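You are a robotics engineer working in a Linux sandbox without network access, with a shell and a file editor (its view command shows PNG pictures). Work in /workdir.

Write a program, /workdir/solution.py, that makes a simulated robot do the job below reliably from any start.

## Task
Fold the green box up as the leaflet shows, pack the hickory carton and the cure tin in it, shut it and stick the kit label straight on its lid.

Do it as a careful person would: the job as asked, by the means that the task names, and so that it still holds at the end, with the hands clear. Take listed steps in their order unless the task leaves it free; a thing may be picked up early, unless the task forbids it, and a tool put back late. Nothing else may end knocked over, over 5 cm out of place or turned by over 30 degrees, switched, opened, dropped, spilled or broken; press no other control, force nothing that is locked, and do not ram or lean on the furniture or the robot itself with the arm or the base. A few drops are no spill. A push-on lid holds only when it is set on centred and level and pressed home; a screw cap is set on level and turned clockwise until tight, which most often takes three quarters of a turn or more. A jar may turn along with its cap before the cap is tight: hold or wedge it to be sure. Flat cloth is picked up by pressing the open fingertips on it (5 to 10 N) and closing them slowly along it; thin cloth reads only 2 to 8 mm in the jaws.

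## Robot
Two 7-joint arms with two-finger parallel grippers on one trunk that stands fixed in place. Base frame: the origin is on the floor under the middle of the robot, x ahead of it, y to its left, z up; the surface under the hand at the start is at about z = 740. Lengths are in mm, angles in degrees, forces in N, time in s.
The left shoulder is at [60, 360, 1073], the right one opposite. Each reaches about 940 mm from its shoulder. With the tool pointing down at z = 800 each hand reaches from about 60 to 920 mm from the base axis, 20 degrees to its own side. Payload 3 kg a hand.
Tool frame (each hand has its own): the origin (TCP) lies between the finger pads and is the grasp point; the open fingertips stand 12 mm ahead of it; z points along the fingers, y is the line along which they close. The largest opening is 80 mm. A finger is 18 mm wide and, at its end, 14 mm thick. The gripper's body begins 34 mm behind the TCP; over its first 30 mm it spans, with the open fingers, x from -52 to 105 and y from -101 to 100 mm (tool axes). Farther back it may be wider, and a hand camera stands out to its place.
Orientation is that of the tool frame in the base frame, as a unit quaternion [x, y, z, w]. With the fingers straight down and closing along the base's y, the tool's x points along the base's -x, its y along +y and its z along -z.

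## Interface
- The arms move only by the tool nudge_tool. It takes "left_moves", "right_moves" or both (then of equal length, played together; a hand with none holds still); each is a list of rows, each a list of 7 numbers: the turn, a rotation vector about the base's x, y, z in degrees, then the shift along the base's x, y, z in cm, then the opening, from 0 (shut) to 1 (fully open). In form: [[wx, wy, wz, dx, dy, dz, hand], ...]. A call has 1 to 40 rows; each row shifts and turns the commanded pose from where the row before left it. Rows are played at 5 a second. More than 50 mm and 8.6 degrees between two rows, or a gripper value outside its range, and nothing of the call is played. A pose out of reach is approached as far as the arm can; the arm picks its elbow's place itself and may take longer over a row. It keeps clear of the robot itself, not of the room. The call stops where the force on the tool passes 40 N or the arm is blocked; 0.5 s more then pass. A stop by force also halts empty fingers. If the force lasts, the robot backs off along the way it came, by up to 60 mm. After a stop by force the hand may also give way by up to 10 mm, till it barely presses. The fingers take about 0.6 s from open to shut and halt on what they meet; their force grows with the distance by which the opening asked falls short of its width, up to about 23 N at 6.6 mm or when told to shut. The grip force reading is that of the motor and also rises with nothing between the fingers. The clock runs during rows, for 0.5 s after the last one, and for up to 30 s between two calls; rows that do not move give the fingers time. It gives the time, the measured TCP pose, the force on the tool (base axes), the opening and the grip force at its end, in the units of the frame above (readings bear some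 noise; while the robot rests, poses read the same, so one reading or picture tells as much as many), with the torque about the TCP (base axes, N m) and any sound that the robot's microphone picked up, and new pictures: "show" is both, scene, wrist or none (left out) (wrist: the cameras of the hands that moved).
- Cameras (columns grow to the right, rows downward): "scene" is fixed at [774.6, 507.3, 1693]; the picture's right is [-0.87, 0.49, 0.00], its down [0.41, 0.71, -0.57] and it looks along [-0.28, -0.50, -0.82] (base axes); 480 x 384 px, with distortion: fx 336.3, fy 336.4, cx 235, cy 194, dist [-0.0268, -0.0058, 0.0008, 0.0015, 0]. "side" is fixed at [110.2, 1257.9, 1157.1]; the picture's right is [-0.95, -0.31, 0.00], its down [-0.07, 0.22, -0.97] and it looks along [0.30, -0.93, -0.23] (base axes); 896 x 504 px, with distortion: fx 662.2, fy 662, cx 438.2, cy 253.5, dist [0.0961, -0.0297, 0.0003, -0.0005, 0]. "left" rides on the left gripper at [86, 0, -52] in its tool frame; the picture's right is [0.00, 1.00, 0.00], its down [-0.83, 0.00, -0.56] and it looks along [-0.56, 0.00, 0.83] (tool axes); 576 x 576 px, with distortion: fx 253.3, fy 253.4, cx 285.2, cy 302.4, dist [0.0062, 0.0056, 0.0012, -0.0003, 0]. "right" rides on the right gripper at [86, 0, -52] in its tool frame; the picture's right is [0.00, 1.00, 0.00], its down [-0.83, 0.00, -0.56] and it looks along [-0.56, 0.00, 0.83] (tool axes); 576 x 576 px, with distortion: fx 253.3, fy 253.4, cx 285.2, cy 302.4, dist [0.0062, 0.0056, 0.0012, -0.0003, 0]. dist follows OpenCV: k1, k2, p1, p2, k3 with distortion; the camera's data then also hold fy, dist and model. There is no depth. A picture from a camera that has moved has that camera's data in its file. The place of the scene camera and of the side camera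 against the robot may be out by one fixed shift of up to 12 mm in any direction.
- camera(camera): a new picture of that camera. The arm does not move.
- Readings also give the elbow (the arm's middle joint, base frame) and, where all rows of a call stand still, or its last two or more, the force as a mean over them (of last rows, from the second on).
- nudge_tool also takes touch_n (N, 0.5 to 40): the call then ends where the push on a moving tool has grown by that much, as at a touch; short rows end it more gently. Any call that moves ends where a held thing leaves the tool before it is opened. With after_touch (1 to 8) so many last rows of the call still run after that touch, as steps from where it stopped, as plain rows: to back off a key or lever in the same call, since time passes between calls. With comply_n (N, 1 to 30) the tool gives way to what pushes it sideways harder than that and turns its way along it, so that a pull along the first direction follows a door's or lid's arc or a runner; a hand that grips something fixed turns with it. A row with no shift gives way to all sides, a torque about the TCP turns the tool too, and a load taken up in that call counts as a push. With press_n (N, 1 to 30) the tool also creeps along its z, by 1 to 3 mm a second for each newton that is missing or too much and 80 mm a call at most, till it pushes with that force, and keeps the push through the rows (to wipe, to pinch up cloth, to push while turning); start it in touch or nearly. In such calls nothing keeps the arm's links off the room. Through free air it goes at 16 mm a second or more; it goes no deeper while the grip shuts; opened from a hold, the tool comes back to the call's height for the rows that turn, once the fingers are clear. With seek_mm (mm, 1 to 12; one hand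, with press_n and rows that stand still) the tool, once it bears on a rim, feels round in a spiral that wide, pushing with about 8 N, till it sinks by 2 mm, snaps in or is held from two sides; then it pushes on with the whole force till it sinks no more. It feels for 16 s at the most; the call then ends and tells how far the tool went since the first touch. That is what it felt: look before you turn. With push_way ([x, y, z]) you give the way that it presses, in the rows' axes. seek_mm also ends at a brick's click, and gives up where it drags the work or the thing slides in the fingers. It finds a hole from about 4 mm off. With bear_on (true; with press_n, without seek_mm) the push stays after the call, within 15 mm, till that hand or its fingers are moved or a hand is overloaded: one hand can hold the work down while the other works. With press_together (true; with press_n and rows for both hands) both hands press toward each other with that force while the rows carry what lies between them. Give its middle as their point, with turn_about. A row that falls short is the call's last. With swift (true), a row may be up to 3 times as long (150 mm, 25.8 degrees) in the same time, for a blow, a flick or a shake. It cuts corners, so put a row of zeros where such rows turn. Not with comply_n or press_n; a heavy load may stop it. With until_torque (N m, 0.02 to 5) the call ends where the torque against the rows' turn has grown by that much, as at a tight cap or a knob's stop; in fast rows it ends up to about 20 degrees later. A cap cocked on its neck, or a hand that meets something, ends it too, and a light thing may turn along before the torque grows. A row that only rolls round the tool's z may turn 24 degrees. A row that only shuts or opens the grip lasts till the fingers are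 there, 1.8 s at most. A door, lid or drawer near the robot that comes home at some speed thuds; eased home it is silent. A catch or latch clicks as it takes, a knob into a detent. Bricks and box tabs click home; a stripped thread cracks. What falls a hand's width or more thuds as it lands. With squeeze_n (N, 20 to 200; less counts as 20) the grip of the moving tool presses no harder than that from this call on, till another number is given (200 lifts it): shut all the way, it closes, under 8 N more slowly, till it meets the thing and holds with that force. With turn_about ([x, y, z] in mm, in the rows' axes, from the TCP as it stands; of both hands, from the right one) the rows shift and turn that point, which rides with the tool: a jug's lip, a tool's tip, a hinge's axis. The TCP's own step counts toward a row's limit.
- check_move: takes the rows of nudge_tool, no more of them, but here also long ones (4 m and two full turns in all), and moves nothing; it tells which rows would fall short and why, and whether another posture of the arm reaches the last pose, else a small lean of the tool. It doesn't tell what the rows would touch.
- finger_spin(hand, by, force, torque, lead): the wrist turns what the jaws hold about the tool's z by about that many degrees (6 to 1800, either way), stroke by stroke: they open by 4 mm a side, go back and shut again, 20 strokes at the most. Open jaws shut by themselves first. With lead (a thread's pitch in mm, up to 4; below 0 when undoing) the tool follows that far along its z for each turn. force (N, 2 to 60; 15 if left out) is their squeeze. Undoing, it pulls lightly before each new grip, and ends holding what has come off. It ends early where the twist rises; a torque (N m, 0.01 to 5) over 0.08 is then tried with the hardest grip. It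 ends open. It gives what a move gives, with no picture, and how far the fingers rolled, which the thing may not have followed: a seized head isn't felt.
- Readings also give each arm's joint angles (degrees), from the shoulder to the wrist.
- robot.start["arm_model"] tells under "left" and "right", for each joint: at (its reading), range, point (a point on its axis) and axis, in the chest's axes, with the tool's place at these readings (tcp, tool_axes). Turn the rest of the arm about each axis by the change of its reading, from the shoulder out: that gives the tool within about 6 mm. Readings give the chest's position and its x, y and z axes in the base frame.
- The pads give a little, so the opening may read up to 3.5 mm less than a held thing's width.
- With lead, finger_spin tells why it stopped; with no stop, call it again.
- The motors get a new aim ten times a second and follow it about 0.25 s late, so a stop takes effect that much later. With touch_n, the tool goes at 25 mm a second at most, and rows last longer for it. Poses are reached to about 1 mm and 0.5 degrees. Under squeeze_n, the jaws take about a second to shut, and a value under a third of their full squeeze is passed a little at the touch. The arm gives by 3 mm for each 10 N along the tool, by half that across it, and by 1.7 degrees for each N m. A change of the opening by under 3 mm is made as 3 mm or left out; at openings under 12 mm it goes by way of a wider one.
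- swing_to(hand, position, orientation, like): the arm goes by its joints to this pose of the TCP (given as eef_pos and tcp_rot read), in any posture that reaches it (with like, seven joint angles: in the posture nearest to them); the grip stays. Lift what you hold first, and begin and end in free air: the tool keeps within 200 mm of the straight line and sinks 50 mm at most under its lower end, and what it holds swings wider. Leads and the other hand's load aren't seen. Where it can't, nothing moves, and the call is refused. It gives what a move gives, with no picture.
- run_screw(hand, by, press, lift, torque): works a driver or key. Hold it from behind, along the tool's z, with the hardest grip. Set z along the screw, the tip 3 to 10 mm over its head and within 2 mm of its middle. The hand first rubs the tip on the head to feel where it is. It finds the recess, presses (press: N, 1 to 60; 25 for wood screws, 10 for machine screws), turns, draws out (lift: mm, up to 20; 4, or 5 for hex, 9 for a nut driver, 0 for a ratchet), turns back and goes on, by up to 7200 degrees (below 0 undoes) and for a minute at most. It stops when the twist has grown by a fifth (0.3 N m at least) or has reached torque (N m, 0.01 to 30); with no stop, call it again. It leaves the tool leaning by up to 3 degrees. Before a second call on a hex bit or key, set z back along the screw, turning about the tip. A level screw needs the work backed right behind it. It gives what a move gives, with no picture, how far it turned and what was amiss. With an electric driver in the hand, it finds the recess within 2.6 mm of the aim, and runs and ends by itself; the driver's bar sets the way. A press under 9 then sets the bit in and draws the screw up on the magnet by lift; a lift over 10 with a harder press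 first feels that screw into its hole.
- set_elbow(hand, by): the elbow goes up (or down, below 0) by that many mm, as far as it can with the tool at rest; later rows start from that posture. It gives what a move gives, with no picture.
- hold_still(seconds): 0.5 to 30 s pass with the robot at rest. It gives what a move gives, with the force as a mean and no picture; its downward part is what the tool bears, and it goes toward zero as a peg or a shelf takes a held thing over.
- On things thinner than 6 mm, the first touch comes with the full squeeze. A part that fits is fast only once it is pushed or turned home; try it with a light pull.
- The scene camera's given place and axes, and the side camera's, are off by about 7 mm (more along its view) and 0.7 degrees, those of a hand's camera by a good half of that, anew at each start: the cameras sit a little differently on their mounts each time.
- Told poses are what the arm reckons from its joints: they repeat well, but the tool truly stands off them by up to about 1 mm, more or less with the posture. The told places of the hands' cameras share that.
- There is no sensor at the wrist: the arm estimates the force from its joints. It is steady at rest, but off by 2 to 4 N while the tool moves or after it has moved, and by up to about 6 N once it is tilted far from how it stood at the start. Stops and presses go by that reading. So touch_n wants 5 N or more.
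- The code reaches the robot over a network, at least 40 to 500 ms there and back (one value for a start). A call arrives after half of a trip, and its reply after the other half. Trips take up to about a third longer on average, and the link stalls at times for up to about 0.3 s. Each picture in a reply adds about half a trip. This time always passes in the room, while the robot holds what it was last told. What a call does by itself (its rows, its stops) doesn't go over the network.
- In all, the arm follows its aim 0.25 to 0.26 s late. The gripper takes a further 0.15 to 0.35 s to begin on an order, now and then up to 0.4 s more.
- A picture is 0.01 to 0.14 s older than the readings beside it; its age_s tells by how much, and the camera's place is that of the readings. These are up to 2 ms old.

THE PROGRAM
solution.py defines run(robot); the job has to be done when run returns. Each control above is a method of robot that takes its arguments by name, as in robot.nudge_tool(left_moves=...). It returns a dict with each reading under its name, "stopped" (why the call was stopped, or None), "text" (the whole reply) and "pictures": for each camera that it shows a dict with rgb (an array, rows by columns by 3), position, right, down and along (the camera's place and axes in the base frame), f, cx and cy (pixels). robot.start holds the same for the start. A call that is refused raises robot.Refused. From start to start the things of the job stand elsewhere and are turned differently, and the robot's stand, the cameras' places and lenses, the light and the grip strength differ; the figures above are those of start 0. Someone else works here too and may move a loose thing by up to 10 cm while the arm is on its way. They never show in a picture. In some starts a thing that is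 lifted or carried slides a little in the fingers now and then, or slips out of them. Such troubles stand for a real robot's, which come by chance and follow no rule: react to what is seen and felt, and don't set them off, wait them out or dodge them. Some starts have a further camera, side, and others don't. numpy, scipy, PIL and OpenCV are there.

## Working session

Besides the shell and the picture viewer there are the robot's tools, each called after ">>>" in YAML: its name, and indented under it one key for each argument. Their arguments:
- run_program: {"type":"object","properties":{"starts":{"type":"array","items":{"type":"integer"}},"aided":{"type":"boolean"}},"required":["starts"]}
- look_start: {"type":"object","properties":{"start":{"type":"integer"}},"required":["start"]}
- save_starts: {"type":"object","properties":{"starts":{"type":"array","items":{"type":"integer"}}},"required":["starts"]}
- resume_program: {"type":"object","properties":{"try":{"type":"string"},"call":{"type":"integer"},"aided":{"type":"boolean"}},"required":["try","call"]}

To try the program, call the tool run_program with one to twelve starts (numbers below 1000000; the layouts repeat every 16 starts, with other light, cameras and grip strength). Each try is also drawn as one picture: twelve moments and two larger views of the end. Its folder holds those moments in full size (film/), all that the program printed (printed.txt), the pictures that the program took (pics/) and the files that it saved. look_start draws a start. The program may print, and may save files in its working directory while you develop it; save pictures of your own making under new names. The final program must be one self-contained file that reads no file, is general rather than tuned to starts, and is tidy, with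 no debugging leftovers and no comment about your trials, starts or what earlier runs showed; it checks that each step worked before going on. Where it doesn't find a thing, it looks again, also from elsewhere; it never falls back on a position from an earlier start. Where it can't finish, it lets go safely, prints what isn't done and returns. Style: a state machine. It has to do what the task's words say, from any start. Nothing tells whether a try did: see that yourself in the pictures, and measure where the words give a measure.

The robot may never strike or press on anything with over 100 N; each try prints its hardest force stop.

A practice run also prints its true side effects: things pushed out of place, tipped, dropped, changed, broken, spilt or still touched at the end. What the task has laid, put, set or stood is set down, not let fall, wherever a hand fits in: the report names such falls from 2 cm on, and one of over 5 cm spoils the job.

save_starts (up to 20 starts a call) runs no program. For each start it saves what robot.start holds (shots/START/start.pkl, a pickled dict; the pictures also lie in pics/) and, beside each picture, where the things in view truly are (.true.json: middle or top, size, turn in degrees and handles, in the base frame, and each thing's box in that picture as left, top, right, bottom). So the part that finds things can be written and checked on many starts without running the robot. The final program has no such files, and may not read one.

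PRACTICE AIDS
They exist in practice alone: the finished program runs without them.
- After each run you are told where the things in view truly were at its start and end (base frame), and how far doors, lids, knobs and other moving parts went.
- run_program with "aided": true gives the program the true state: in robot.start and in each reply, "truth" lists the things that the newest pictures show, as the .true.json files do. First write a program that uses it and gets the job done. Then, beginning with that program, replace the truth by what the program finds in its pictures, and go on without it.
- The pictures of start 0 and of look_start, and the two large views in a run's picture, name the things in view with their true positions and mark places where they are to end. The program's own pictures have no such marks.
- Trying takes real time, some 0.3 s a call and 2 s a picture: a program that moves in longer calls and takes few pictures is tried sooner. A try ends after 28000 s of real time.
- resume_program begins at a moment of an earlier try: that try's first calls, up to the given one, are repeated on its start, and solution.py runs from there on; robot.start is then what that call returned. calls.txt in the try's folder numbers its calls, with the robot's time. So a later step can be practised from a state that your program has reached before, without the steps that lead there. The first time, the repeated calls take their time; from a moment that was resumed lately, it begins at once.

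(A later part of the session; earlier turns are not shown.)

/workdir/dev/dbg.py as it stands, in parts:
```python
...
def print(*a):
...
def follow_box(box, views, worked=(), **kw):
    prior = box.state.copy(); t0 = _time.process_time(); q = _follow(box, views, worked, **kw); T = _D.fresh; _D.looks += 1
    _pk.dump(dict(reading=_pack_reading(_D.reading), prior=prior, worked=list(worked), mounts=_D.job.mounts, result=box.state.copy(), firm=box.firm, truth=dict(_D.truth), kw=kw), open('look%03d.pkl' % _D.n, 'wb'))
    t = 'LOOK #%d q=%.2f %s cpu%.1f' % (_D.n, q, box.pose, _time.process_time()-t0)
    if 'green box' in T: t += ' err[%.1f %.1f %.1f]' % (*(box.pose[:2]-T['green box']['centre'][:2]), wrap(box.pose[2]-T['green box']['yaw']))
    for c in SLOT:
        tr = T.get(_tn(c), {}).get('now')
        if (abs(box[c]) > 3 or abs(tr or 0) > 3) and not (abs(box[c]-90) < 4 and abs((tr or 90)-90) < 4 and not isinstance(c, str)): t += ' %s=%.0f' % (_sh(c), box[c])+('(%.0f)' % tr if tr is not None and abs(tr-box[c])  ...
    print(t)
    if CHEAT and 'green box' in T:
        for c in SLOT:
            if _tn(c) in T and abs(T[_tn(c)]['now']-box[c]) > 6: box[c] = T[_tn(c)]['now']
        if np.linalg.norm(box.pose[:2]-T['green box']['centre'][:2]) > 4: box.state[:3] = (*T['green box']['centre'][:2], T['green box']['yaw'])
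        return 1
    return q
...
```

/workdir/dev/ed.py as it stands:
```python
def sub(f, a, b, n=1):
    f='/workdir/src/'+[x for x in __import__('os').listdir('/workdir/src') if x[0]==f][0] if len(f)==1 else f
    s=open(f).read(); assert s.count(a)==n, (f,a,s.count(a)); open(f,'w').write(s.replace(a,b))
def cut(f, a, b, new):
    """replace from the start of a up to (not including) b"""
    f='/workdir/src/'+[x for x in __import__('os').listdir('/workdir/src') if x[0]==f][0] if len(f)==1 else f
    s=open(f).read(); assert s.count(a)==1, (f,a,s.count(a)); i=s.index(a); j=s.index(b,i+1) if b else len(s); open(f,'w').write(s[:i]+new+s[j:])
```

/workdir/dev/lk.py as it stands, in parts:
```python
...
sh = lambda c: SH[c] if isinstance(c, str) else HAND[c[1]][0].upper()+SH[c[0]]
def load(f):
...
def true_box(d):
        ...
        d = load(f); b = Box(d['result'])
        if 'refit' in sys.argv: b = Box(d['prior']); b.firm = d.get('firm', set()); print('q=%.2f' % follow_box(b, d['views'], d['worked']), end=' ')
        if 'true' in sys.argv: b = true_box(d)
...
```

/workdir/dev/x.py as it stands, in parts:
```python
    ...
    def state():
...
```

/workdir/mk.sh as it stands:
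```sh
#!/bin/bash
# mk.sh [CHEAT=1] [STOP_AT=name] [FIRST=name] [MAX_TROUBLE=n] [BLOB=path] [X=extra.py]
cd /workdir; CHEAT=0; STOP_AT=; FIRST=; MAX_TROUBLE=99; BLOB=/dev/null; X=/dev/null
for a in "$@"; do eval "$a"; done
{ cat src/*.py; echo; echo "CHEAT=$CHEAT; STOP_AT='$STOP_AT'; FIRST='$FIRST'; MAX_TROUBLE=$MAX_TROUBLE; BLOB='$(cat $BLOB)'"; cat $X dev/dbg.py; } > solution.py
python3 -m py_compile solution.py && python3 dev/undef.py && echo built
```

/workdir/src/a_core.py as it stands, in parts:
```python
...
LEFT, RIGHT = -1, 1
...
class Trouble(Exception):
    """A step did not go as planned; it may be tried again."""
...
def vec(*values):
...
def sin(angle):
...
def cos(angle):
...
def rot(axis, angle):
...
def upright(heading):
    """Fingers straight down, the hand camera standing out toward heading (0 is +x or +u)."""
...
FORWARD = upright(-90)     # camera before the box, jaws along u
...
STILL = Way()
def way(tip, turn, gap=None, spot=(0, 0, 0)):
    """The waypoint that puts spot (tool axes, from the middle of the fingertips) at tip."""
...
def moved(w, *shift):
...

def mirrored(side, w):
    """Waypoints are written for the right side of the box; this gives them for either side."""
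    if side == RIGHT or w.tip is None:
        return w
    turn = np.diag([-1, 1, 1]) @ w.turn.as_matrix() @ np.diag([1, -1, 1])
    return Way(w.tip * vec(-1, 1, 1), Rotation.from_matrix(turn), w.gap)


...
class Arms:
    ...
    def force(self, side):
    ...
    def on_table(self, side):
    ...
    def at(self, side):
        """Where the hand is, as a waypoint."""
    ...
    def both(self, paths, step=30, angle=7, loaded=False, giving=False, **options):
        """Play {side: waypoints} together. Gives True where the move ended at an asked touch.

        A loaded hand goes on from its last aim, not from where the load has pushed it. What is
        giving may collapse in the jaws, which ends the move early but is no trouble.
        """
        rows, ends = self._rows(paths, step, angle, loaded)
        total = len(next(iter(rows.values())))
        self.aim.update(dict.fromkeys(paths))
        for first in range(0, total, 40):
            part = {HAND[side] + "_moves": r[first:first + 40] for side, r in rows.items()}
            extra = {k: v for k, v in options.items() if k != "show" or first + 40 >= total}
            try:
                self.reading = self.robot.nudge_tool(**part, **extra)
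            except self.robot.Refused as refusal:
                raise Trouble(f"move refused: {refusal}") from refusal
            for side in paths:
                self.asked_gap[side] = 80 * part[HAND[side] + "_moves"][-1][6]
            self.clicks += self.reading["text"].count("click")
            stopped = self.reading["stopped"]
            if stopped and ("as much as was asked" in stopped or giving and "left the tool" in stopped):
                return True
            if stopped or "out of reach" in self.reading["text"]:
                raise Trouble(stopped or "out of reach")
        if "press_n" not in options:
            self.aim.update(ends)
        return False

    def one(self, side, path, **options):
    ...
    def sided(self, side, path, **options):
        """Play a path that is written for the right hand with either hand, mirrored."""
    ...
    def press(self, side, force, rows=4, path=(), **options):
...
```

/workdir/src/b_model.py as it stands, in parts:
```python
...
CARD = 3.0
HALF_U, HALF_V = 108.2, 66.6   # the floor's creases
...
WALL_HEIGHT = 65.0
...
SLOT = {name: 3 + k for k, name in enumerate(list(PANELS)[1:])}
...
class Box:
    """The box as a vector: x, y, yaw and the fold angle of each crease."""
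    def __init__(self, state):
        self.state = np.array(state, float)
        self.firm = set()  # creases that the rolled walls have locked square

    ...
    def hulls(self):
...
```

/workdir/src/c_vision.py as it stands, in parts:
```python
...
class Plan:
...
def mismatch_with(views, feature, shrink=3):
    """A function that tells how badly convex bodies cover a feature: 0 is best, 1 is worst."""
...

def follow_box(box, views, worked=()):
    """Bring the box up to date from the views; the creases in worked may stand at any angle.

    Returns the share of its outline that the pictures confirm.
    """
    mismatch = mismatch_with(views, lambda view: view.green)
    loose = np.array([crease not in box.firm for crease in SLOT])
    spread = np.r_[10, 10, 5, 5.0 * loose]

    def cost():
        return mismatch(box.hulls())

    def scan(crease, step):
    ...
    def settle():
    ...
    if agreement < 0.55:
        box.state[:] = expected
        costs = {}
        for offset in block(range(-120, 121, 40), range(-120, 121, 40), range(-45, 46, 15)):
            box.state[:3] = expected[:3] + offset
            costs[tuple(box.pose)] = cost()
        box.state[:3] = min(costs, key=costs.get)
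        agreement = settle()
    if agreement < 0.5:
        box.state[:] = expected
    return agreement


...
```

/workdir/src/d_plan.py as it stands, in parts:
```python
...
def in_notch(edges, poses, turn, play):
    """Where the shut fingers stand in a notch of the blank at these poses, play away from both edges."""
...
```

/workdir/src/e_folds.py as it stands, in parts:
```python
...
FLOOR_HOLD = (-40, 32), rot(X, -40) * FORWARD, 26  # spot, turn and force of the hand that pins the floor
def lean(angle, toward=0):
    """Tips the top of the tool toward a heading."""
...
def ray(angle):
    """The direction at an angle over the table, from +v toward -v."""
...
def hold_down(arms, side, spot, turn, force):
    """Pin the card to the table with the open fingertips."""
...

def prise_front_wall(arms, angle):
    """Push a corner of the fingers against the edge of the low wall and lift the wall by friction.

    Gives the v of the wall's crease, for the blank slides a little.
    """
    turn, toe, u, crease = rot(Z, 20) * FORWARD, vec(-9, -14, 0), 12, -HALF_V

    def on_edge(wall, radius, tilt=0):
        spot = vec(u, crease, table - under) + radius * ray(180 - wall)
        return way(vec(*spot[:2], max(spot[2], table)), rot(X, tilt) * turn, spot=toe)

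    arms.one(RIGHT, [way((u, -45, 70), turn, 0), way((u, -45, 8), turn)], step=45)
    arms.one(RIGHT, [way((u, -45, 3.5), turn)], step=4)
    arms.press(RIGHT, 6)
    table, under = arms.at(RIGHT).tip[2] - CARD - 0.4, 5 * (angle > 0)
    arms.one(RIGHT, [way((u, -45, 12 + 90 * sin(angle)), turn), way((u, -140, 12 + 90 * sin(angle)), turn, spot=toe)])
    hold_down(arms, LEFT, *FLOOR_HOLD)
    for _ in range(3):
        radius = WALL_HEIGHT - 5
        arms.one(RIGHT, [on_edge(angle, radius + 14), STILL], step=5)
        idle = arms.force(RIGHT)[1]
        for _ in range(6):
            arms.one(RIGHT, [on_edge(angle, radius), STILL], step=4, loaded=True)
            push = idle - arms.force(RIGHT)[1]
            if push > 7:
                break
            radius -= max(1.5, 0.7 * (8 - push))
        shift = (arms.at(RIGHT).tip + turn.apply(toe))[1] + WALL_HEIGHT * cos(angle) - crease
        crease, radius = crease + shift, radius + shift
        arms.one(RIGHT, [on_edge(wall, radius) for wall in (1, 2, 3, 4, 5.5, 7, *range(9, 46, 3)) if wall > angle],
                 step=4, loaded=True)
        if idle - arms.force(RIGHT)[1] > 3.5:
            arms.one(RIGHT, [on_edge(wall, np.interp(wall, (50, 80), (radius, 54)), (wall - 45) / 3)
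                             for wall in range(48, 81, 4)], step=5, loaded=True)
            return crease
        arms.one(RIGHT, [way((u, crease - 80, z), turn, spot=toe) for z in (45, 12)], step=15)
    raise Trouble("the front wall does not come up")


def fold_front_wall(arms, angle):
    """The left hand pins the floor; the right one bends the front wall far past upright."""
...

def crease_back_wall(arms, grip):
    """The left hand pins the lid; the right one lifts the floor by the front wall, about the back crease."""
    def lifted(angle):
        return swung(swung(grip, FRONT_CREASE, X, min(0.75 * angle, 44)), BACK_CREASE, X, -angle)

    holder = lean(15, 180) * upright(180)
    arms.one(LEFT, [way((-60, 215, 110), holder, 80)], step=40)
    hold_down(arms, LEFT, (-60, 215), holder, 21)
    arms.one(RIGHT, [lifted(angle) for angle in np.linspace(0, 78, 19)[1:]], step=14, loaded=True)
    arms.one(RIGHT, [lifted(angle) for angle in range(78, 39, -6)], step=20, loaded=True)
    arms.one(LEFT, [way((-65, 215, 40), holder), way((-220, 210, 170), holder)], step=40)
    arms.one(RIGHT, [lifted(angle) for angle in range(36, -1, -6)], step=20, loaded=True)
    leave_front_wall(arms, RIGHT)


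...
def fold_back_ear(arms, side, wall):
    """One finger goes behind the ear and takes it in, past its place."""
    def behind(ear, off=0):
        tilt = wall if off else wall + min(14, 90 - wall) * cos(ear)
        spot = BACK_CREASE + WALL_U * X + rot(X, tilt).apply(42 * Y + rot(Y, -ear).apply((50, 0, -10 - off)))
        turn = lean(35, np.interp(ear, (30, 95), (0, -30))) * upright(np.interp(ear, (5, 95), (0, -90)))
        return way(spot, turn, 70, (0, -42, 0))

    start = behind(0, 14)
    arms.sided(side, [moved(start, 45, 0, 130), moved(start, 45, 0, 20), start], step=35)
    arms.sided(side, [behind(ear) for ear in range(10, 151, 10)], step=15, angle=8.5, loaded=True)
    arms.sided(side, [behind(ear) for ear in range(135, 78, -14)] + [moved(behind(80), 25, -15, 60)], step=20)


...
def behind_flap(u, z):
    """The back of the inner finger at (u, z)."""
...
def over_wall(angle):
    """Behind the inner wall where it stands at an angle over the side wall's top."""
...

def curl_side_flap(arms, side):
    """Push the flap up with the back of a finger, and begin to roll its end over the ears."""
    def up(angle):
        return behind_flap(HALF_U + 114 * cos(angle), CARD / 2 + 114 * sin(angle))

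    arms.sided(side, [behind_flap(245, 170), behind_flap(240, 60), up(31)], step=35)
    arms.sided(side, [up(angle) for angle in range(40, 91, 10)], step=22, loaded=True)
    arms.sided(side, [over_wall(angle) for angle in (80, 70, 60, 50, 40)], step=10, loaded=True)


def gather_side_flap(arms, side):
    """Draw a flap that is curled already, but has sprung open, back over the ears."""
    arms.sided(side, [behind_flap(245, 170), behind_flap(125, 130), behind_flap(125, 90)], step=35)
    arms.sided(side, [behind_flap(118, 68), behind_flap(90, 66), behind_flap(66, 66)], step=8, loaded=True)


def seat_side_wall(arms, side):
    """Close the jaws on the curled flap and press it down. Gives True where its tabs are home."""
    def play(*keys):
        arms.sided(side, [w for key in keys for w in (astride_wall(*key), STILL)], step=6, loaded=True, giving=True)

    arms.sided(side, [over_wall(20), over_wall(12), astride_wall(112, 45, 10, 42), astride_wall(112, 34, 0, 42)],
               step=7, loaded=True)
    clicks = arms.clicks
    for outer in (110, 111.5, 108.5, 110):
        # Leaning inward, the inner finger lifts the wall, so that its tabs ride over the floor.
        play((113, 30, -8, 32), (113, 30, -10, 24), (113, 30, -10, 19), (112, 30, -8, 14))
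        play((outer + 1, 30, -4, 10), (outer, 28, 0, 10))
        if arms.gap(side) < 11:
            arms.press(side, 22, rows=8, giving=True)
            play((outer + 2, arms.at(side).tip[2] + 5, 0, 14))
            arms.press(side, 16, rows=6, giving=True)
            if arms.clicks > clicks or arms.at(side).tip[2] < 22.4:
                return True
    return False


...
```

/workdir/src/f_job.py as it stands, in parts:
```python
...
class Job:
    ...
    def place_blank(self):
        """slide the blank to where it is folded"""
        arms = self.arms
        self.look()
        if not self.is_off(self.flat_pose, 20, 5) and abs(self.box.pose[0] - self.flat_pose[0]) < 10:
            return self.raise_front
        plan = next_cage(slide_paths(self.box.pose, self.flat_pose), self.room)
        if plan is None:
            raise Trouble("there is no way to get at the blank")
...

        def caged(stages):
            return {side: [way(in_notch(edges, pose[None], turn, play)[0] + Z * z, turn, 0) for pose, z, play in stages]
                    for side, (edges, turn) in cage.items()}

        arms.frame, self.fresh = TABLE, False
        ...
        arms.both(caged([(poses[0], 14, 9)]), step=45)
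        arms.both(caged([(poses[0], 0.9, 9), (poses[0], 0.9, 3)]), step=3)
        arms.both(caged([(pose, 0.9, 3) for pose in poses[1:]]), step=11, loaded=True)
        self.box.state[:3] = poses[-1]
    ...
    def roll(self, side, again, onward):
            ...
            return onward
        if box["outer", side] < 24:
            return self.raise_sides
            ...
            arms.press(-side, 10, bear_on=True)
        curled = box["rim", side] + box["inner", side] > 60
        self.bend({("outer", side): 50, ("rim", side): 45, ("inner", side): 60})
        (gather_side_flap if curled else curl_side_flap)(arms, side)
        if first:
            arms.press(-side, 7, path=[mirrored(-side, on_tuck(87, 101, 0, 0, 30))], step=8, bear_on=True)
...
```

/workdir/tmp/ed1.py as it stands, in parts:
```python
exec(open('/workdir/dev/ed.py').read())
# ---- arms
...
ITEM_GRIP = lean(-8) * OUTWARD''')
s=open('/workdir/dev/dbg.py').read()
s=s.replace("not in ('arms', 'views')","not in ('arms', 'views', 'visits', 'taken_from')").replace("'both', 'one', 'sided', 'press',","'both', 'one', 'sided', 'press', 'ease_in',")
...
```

```bash
cd /workdir; python3 - <<'E'
exec(open('/workdir/dev/ed.py').read())
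# geometry helper
sub('a', '''def mirrored(side, w):''', '''def cornered(turn, toward):
    """Tilts the tool slightly, so that only the fingertips' corner on that side can touch the table."""
    x, y, _ = np.sign(turn.inv().apply(toward))
    return turn * rot(vec(y, -x, 0), 1.8)


def mirrored(side, w):''')
sub('a', '''            if stopped or "out of reach" in self.reading["text"]:
                raise Trouble(stopped or "out of reach")
''', '''            if stopped:
                raise Trouble(stopped)
            if "out of reach" in self.reading["text"]:
                if max(np.linalg.norm(self.on_table(side).tip - ends[side].tip) for side in paths) > 12:
                    raise Trouble("out of reach")
                return False
''')
cut('e', 'def prise_front_wall(', 'def crease_back_wall(', '''def prise_front_wall(arms, angle):
    """Push a corner of the fingers against the edge of the low wall and lift the wall by friction.

    Gives the v of the wall's crease, for the blank slides a little.
    """
    turn, toe, u, crease = cornered(rot(Z, 20) * FORWARD, Y), vec(-9, -14, 0), 12, -HALF_V

    def on_edge(wall, radius):
        spot = vec(u, crease, table - 5 * (angle > 0)) + radius * ray(180 - wall)
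        return way((*spot[:2], max(spot[2], table)), turn, spot=toe)

    def toe_now():
        return arms.at(RIGHT).tip + turn.apply(toe)

    arms.one(RIGHT, [way((u, -45, 70), turn, 0), way((u, -45, 9), turn)], step=45)
    arms.one(RIGHT, [way((u, -45, 4.2), turn)], step=4)
    arms.press(RIGHT, 6)
    table = toe_now()[2] - CARD - 0.4
    arms.one(RIGHT, [way((u, v, 12 + 90 * sin(angle)), turn, spot=toe) for v in (-35, -140)])
    hold_down(arms, LEFT, *FLOOR_HOLD)
    for _ in range(3):
        radius = WALL_HEIGHT - 5
        arms.one(RIGHT, [on_edge(angle, radius + 14), STILL], step=5)
        idle = arms.force(RIGHT)[1]
        for _ in range(6):
            arms.one(RIGHT, [on_edge(angle, radius), STILL], step=4, loaded=True)
            push = idle - arms.force(RIGHT)[1]
            if push > 7:
                break
            radius -= max(1.5, 0.7 * (8 - push))
        shift = toe_now()[1] + WALL_HEIGHT * cos(angle) - crease
        crease, radius = crease + shift, radius + shift
        arms.one(RIGHT, [on_edge(wall, radius) for wall in (1, 2, 3, 4, 5.5, 7, *range(9, 46, 3)) if wall > angle],
                 step=4, loaded=True)
        if idle - arms.force(RIGHT)[1] > 3.5:
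            arms.one(RIGHT, [on_edge(wall, radius) for wall in range(49, 66, 4)] + [on_edge(55, 85)], step=6, loaded=True)
            return crease
        arms.one(RIGHT, [way((u, crease - 80, z), turn, spot=toe) for z in (45, 12)], step=15)
    raise Trouble("the front wall does not come up")


def fold_front_wall(arms, angle):
    """The left hand pins the floor; the right one bends the front wall far past upright."""
    def behind(wall, off=0):
        edge = vec(55, crease, CARD / 2) + (WALL_HEIGHT + off) * ray(180 - wall) + CARD / 2 * ray(270 - wall)
        turn = rot(X, np.interp(wall, (70, 130), (20, 28))) * FORWARD
        return way(edge - 10.5 * ray(180 - max(wall, 70)), turn, 0, (-9, 0, 0))

    holder, crease = FLOOR_HOLD[1], -HALF_V
    arms.both({LEFT: [way((-130, 60, 240), FORWARD, 80), way((-70, 65, 110), holder)],
               RIGHT: [way((150, -60, 240), FORWARD, 0), way((30, -90, 110), rot(Z, 20) * FORWARD)]}, step=45)
    if angle < 16:
        crease = prise_front_wall(arms, angle * (angle > 5))
    else:
        hold_down(arms, LEFT, *FLOOR_HOLD)
    arms.one(RIGHT, [behind(45, 35), behind(13, 25)], step=15)
    arms.one(RIGHT, [behind(17)] + [behind(wall) for wall in range(23, 133, 6)], step=7, loaded=True)
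    for wall in (145, 151, 156, 160, 163, 166, 169, 172, 175):
        arms.one(RIGHT, [behind(wall), STILL], step=10, loaded=True)
        if np.linalg.norm(arms.force(RIGHT)) > 19:
            break
    arms.one(RIGHT, [behind(wall) for wall in range(130, 69, -12)] + [behind(70, 65)], step=15)
    arms.one(LEFT, [way((-60, 50, 110), holder), way((-150, 40, 200), FORWARD)], step=40)


''')
sub('e', '''    holder = lean(15, 180) * upright(180)
    arms.one(LEFT, [way((-60, 215, 110), holder, 80)], step=40)
    hold_down(arms, LEFT, (-60, 215), holder, 21)
    arms.one(RIGHT, [lifted(angle) for angle in np.linspace(0, 78, 19)[1:]], step=14, loaded=True)
    arms.one(RIGHT, [lifted(angle) for angle in range(78, 39, -6)], step=20, loaded=True)
    arms.one(LEFT, [way((-65, 215, 40), holder), way((-220, 210, 170), holder)], step=40)
''', '''    holder = lean(17, 180) * upright(180)
    arms.one(LEFT, [way((-70, 215, 110), holder, 80)], step=40)
    hold_down(arms, LEFT, (-70, 215), holder, 21)
    arms.one(RIGHT, [lifted(angle) for angle in np.linspace(0, 77, 19)[1:]], step=14, loaded=True)
    arms.one(RIGHT, [lifted(angle) for angle in range(72, 39, -6)], step=20, loaded=True)
    arms.one(LEFT, [way((-75, 215, 40), holder), way((-220, 210, 170), holder)], step=40)
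''')
sub('e', '''        tilt = wall if off else wall + min(14, 90 - wall) * cos(ear)
''', '''        tilt = wall if off else np.interp(ear, (0, 90, 150), (min(wall + 14, 90), wall, 39))
''')
sub('e', '''        turn = lean(35, np.interp(ear, (30, 95), (0, -30))) * upright(np.interp(ear, (5, 95), (0, -90)))
        return way(spot, turn, 70, (0, -42, 0))
''', '''        leaning = lean(np.interp(ear, (50, 110), (35, 24)), np.interp(ear, (30, 95), (0, -30)))
        return way(spot, leaning * upright(np.interp(ear, (5, 95), (0, -90))), 70, (0, -42, 0))
''')
sub('e', "[behind(ear) for ear in range(10, 151, 10)], step=15, angle=8.5", "[behind(ear) for ear in range(10, 161, 10)], step=15, angle=8.5")
cut('e', 'def curl_side_flap(', 'def gather_side_flap(', '''def curl_side_flap(arms, side, slope):
    """Push the sloping flap up with the back of a finger, and begin to roll its end over the ears."""
    def up(angle):
        radius = np.interp(angle, (30, 70), (123, 114))
        return behind_flap(HALF_U + radius * cos(angle), CARD / 2 + radius * sin(angle))

    start = up(min(slope, 38) - 8)
    arms.sided(side, [behind_flap(255, 170), behind_flap(255, start.tip[2] + 8), moved(start, 14, 0, 0)], step=35)
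    arms.sided(side, [up(angle) for angle in np.linspace(min(slope, 38) - 8, 90, 10)], step=16, loaded=True)
    arms.sided(side, [over_wall(angle) for angle in (80, 70, 60, 50, 40)], step=10, loaded=True)


''')
sub('e', "if arms.clicks > clicks or arms.at(side).tip[2] < 22.4:", "if arms.clicks > clicks or 19 < arms.at(side).tip[2] < 22.4:")
sub('f', '''        curled = box["rim", side] + box["inner", side] > 60
''', '''        slope, curled = box["outer", side], box["rim", side] + box["inner", side] > 60
''')
sub('f', '''        (gather_side_flap if curled else curl_side_flap)(arms, side)
''', '''        if curled:
            gather_side_flap(arms, side)
        else:
            curl_side_flap(arms, side, slope)
''')
sub('f', 'if box["outer", side] < 24:', 'if box["outer", side] < 20:')
sub('f', '''            return {side: [way(in_notch(edges, pose[None], turn, play)[0] + Z * z, turn, 0) for pose, z, play in stages]
                    for side, (edges, turn) in cage.items()}
''', '''            paths = {}
            for side, (edges, turn) in cage.items():
                inward = -rot(Z, poses[:, 2].mean()).apply(edges[0][1] + edges[1][1])
                paths[side] = [way(in_notch(edges, pose[None], turn, play)[0] + Z * z, cornered(turn, inward), 0)
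                               for pose, z, play in stages]
            return paths
''')
sub('f', "arms.both(caged([(poses[0], 0.9, 9), (poses[0], 0.9, 3)]), step=3)", "arms.both(caged([(poses[0], 1.1, 9), (poses[0], 1.1, 3)]), step=3)")
sub('f', "(pose, 0.9, 3) for", "(pose, 1.1, 3) for")
E
python3 dev/dry.py 5; python3 dev/dry.py 2; ls runs/*/look*.pkl | wc -l; ls -d runs/*/ | tail -40 | tr '\n' ' '
```

```text
layout 5 calls 323 rows 2587 swings 14 time 679
  ease_in                        hands 999 arm 285 margin 16 l j4 err 0 j6 4r fast 1 
  place_blank                    hands 999 arm 350 margin 3 l j4 err 0 j6 -1l fast 15 
  fold_front_wall                hands 999 arm 116 margin 0 r j7 err 33 j6 11r fast 23 r[-28 1 77 138 -2 42 44]
  carry_box<bring_box            hands 999 arm 158 margin 16 l j4 err 0 j6 5r fast 4 
  unpinch<leave_front_wall       hands 999 arm 134 margin 2 l j4 err 1 j6 9l fast 8 
  fold_back_wall                 hands 999 arm 195 margin 8 l j4 err 1 j6 7r fast 8 
  hold_down<fold_back_wall       hands 999 arm 311 margin 28 r j4 err 0 j6 3r fast 7 
  pinch_front_wall<fold_ears     hands 999 arm 355 margin 10 l j4 err 1 j6 4r fast 8 
  fold_back_ear                  hands 999 arm 105 margin 26 l j4 err 1 j6 5r fast 13 
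  fold_front_ear                 hands 999 arm  87 margin 7 l j4 err 1 j6 7l fast 13 
  pinch_front_wall<raise_sides   hands 999 arm 361 margin 11 l j4 err 0 j6 7l fast 9 
  raise_side_flap                hands 999 arm  79 margin 16 l j4 err 1 j6 8l fast 12 
  curl_side_flap                 hands 999 arm  98 margin 21 l j4 err 1 j6 12r fast 7 
  seat_side_wall                 hands 999 arm  68 margin 23 l j4 err 1 j6 12l fast 8 
  leave_side_wall                hands 999 arm  85 margin 19 l j4 err 1 j6 15l fast 5 
  pinch_front_wall<fold_tuck     hands 999 arm 325 margin 9 l j4 err 0 j6 8l fast 10 
  shut_lid                       hands 999 arm  69 margin 24 r j7 err 1 j6 28l fast 13 
  lay_label                      hands 999 arm  75 margin 19 l j4 err 1 j6 30l fast 18 
  press_on_lid<lay_label         hands 999 arm  75 margin 44 r j4 err 1 j6 27r fast 9 
layout 2 calls 323 rows 2539 swings 14 time 669
  pick                           hands 999 arm 270 margin 0 l j4 err 4 j6 8l fast 15 
  ease_in                        hands 999 arm 278 margin 6 l j4 err 0 j6 -0r fast 3 
  fold_front_wall                hands 999 arm 116 margin 0 r j7 err 21 j6 5r fast 13 
  pinch_front_wall<raise_back    hands 999 arm 371 margin 13 r j4 err 0 j6 8r fast 12 
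  carry_box<bring_box            hands 999 arm 158 margin 11 l j4 err 1 j6 1r fast 4 
  unpinch<leave_front_wall       hands 999 arm 133 margin 0 l j4 err 32 j6 7l fast 14 
  fold_back_wall                 hands 999 arm 195 margin 2 l j4 err 1 j6 2r fast 13 
  hold_down<fold_back_wall       hands 999 arm 309 margin 20 r j4 err 0 j6 -2r fast 11 
  look<raise_back                hands 999 arm 301 margin 21 r j4 err 0 j6 29r fast 14 r[-27 -9 63 153 38 29 -86]
  pinch_front_wall<fold_ears     hands 999 arm 359 margin 6 l j4 err 0 j6 -0r fast 10 
  fold_back_ear                  hands 999 arm 105 margin 22 l j4 err 1 j6 1r fast 13 
  fold_front_ear                 hands 999 arm  87 margin 3 l j4 err 1 j6 7l fast 15 
  pinch_front_wall<raise_sides   hands 999 arm 359 margin 7 l j4 err 0 j6 5l fast 10 
  raise_side_flap                hands 999 arm  78 margin 11 l j4 err 1 j6 6l fast 13 
  curl_side_flap                 hands 999 arm  98 margin 17 l j4 err 1 j6 9r fast 7 
  roll                           hands 999 arm 134 margin 26 l j4 err 1 j6 33l fast 8 l[-49 7 64 128 -6 55 -71]
  seat_side_wall                 hands 999 arm  68 margin 18 l j4 err 1 j6 9l fast 9 
  leave_side_wall                hands 999 arm  85 margin 14 l j4 err 1 j6 12l fast 6 
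  pinch_front_wall<fold_tuck     hands 999 arm 320 margin 5 l j4 err 1 j6 6l fast 11 
  look<fold_tuck                 hands 999 arm 277 margin 0 l j4 err 0 j6 24l fast 15 
  shut_lid                       hands 999 arm  68 margin 24 r j7 err 1 j6 29l fast 12 l[-18 -7 64 145 10 39 -32]
  lay_label                      hands 999 arm  75 margin 14 l j4 err 1 j6 30l fast 20 
  press_on_lid<lay_label         hands 999 arm  75 margin 39 r j4 err 1 j6 25r fast 9 
179
runs/083_start2/ runs/084_start12/ runs/085_start13/ runs/086_start13/ runs/087_start13/ runs/088_start13/ runs/089_start2/ runs/090_start13/ runs/090_start2/ runs/091_start13/ runs/092_start13/ runs/093_start13/ runs/094_start13/ runs/095_start13/ runs/096_start13/ runs/097_start13/ runs/098_start13/ runs/099_start13/ runs/100_start13/ runs/101_start13/ runs/102_start13/ runs/103_start13/ runs/104_start13/ runs/105_start13/ runs/106_start13/ runs/107_start112/ runs/107_start114/ runs/107_start117/ runs/107_start124/ runs/108_start124/ runs/109_start0/ runs/109_start11/ runs/109_start2/ runs/109_start5/ runs/110_start128/ runs/110_start130/ runs/110_start133/ runs/110_start140/ runs/111_start12/ runs/112_start12/ 
```

```bash
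cd /workdir; cat > dev/hyp.py <<'E'
import sys; sys.argv=[sys.argv[0]]+sys.argv[1:]
src=open('/workdir/dev/lk.py').read().split("if __name__")[0]; exec(src)
import glob
for run in sys.argv[1:]:
    prev=None
    for f in sorted(glob.glob('/workdir/runs/%s/look*.pkl'%run)):
        d=load(f)
        if prev is not None and d['worked']:
            mm=mismatch_with(d['views'], lambda v: v.green); out=[]
            for g in (d['prior'], np.r_[d['prior'][:3], prev[3:]]):
                b=Box(g); b.firm=d.get('firm',set()); q=follow_box(b,d['views'],d['worked']); t=true_box(d); e=np.abs(b.state-t.state)[3:]
                out.append('q%.2f m%.3f worst %s %.0f'%(q,mm(b.hulls()),sh(list(SLOT)[e.argmax()]),e.max()))
            print(f[-24:-4],[sh(c) for c in d['worked']],' | '.join(out))
        prev=d['result']
E
python3 dev/hyp.py 110_start128 110_start133 110_start130 2>&1 | cut -c1-170
```

```text
110_start128/look057 ['F', 'Lfe', 'Rfe'] q0.82 m0.112 worst Lfe 19 | q0.93 m0.109 worst F 43
110_start128/look097 ['F', 'Lfe', 'Rfe'] q0.81 m0.112 worst Lfe 16 | q0.81 m0.112 worst Lfe 16
110_start128/look138 ['F', 'Lfe', 'Rfe'] q0.86 m0.111 worst Lfe 16 | q0.94 m0.107 worst F 43
110_start133/look058 ['F', 'Lfe', 'Rfe'] q0.99 m0.100 worst LI 1 | q0.99 m0.100 worst Lfe 1
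110_start133/look082 ['F', 'Lfe', 'Rfe'] q0.88 m0.119 worst LI 2 | q0.88 m0.119 worst LI 2
110_start133/look108 ['B', 'B'] q0.76 m0.140 worst LI 3 | q0.76 m0.140 worst RI 2
110_start133/look124 ['Lbe', 'Lfe'] q0.80 m0.129 worst Lfe 4 | q0.81 m0.128 worst Lfe 4
110_start133/look138 ['Rbe', 'Rfe'] q0.80 m0.129 worst Rbe 5 | q0.80 m0.129 worst Rbe 5
110_start133/look148 ['Rfe'] q0.79 m0.129 worst Lfe 5 | q0.79 m0.129 worst Lfe 5
110_start133/look164 ['LO'] q0.74 m0.144 worst LI 4 | q0.74 m0.144 worst LI 4
110_start133/look180 ['RO'] q0.70 m0.151 worst Rbe 4 | q0.70 m0.151 worst Rbe 4
110_start133/look204 ['RO', 'lid'] q0.64 m0.190 worst RT 10 | q0.44 m0.541 worst RI 99
110_start133/look226 ['LO'] q0.51 m0.294 worst LT 89 | q0.61 m0.204 worst LO 42
110_start133/look240 ['LO'] q0.52 m0.248 worst LT 89 | q0.52 m0.248 worst LT 89
110_start133/look253 ['LO'] q0.51 m0.261 worst LT 83 | q0.53 m0.261 worst LT 83
110_start133/look266 ['LO'] q0.53 m0.266 worst LT 82 | q0.53 m0.266 worst LT 82
110_start130/look070 ['F', 'Lfe', 'Rfe'] q0.91 m0.118 worst RI 2 | q0.90 m0.117 worst RI 2
110_start130/look086 ['B'] q0.65 m0.164 worst F 20 | q0.65 m0.164 worst F 20
110_start130/look109 ['B'] q0.65 m0.159 worst F 20 | q0.64 m0.159 worst F 20
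```

```bash
cd /workdir; python3 dev/hyp.py 107_start117 110_start140 '10[0-5]_start13' 2>&1 | cut -c1-170
```

```text
107_start117/look061 ['F', 'Lfe', 'Rfe'] q0.92 m0.122 worst RI 2 | q0.92 m0.122 worst RI 2
107_start117/look086 ['B', 'B'] q0.76 m0.148 worst RI 2 | q0.76 m0.148 worst RI 2
107_start117/look102 ['Lbe', 'Lfe'] q0.84 m0.139 worst Lfe 5 | q0.84 m0.139 worst Lfe 5
107_start117/look115 ['Rbe', 'Rfe'] q0.82 m0.137 worst Lfe 5 | q0.82 m0.137 worst Lfe 5
107_start117/look125 ['Rfe'] q0.83 m0.133 worst Lfe 5 | q0.83 m0.133 worst Lfe 5
107_start117/look138 ['RO'] q0.77 m0.151 worst Lfe 5 | q0.77 m0.151 worst Lfe 5
107_start117/look159 ['RO', 'lid'] q0.66 m0.192 worst Lfe 5 | q0.52 m0.195 worst RI 91
107_start117/look175 ['LO'] q0.60 m0.227 worst Lbe 5 | q0.61 m0.233 worst Lbe 5
107_start117/look193 ['LO'] q0.63 m0.250 worst LO 1 | q0.54 m0.255 worst LI 92
110_start140/look076 ['F', 'Lfe', 'Rfe'] q0.95 m0.101 worst RI 2 | q0.99 m0.101 worst RI 2
110_start140/look104 ['F', 'Lfe', 'Rfe'] q0.90 m0.116 worst RI 2 | q0.90 m0.116 worst RI 2
110_start140/look120 ['B'] q0.65 m0.129 worst F 21 | q0.65 m0.129 worst F 21
110_start140/look142 ['B', 'B'] q0.78 m0.125 worst RI 2 | q0.78 m0.125 worst RI 2
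110_start140/look156 ['Lbe', 'Lfe'] q0.83 m0.103 worst Lfe 5 | q0.83 m0.103 worst Lfe 5
110_start140/look173 ['Rbe', 'Rfe'] q0.84 m0.096 worst Lfe 5 | q0.84 m0.096 worst Lfe 5
110_start140/look189 ['LO'] q0.80 m0.117 worst Lfe 5 | q0.80 m0.117 worst Lfe 5
110_start140/look205 ['RO'] q0.74 m0.117 worst Lfe 6 | q0.74 m0.117 worst Lfe 6
110_start140/look224 ['RO', 'lid'] q0.66 m0.138 worst Lfe 6 | q0.53 m0.148 worst RO 98
110_start140/look245 ['LO'] q0.55 m0.260 worst LT 89 | q0.65 m0.168 worst LO 31
110_start140/look259 ['LO'] q0.56 m0.208 worst LI 89 | q0.56 m0.208 worst LI 89
110_start140/look272 ['LO'] q0.56 m0.222 worst LI 88 | q0.60 m0.212 worst LI 88
110_start140/look285 ['LO'] q0.60 m0.202 worst LI 88 | q0.57 m0.218 worst LI 88
/100_start13/look155 ['RO', 'lid'] q0.70 m0.149 worst Lbe 6 | q0.35 m0.500 worst RI 92
/100_start13/look171 ['LO'] q0.65 m0.190 worst Lbe 9 | q0.65 m0.190 worst Lbe 3
/100_start13/look189 ['LO'] q0.65 m0.218 worst LT 4 | q0.56 m0.222 worst LI 95
/100_start13/look241 ['Rw'] q0.77 m0.429 worst tk 7 | q0.78 m0.430 worst tk 8
/100_start13/look256 ['Lw'] q0.81 m0.378 worst LI 3 | q0.81 m0.378 worst LI 3
/101_start13/look235 ['Lw'] q0.81 m0.453 worst tk 4 | q0.76 m0.451 worst LI 3
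/101_start13/look259 ['Rw'] q0.83 m0.393 worst LI 3 | q0.83 m0.393 worst LI 3
/102_start13/look259 ['Rw'] q0.82 m0.383 worst LI 3 | q0.86 m0.375 worst LI 3
/103_start13/look235 ['Lw'] q0.81 m0.455 worst tk 4 | q0.74 m0.474 worst Rw 90
/103_start13/look259 ['Rw'] q0.83 m0.378 worst LI 3 | q0.83 m0.377 worst LI 3
/104_start13/look279 ['tk', 'lid'] q0.83 m0.368 worst tk 76 | q0.37 m0.596 worst tk 50
/104_start13/look299 ['lid'] q0.92 m0.223 worst lid 7 | q0.92 m0.219 worst tk 29
```

```bash
cd /workdir; python3 - <<'E'
exec(open('/workdir/dev/ed.py').read())
sub('c', '''def follow_box(box, views, worked=()):
    """Bring the box up to date from the views; the creases in worked may stand at any angle.

    Returns the share of its outline that the pictures confirm.
    """''', '''def follow_box(box, views, worked):
    """Bring the box up to date from the views. Returns the share of its outline that they confirm.

    The box holds what the last move should have made of it. The creases in worked may stand at any
    angle, and the move may also have failed and left all as it was last seen.
    """''')
sub('c', '''    if agreement < 0.5:
        box.state[:] = expected
    return agreement
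''', '''    if worked:
        done, merit = box.state.copy(), agreement - cost()
        box.state[3:] = np.where(loose, box.last_seen[3:], 90)
        if (undone := settle()) - cost() > merit + 0.03:
            agreement = undone
        else:
            box.state[:] = done
    if agreement > 0.5:
        box.last_seen = box.state.copy()
    else:
        box.state[:] = expected
    return agreement
''')
sub('b', '''        self.firm = set()  # creases''', '''        self.last_seen = self.state.copy()
        self.firm = set()  # creases''')
sub('/workdir/dev/dbg.py', "prior=prior, worked", "prior=prior, last_seen=seen, worked")
sub('/workdir/dev/dbg.py', "prior = box.state.copy(); t0", "prior = box.state.copy(); seen = box.last_seen.copy(); t0")
sub('/workdir/dev/lk.py', "b.firm = d.get('firm', set()); print", "b.firm = d.get('firm', set()); b.last_seen = d.get('last_seen', b.state); print")
E
./mk.sh
```

```text
built
```

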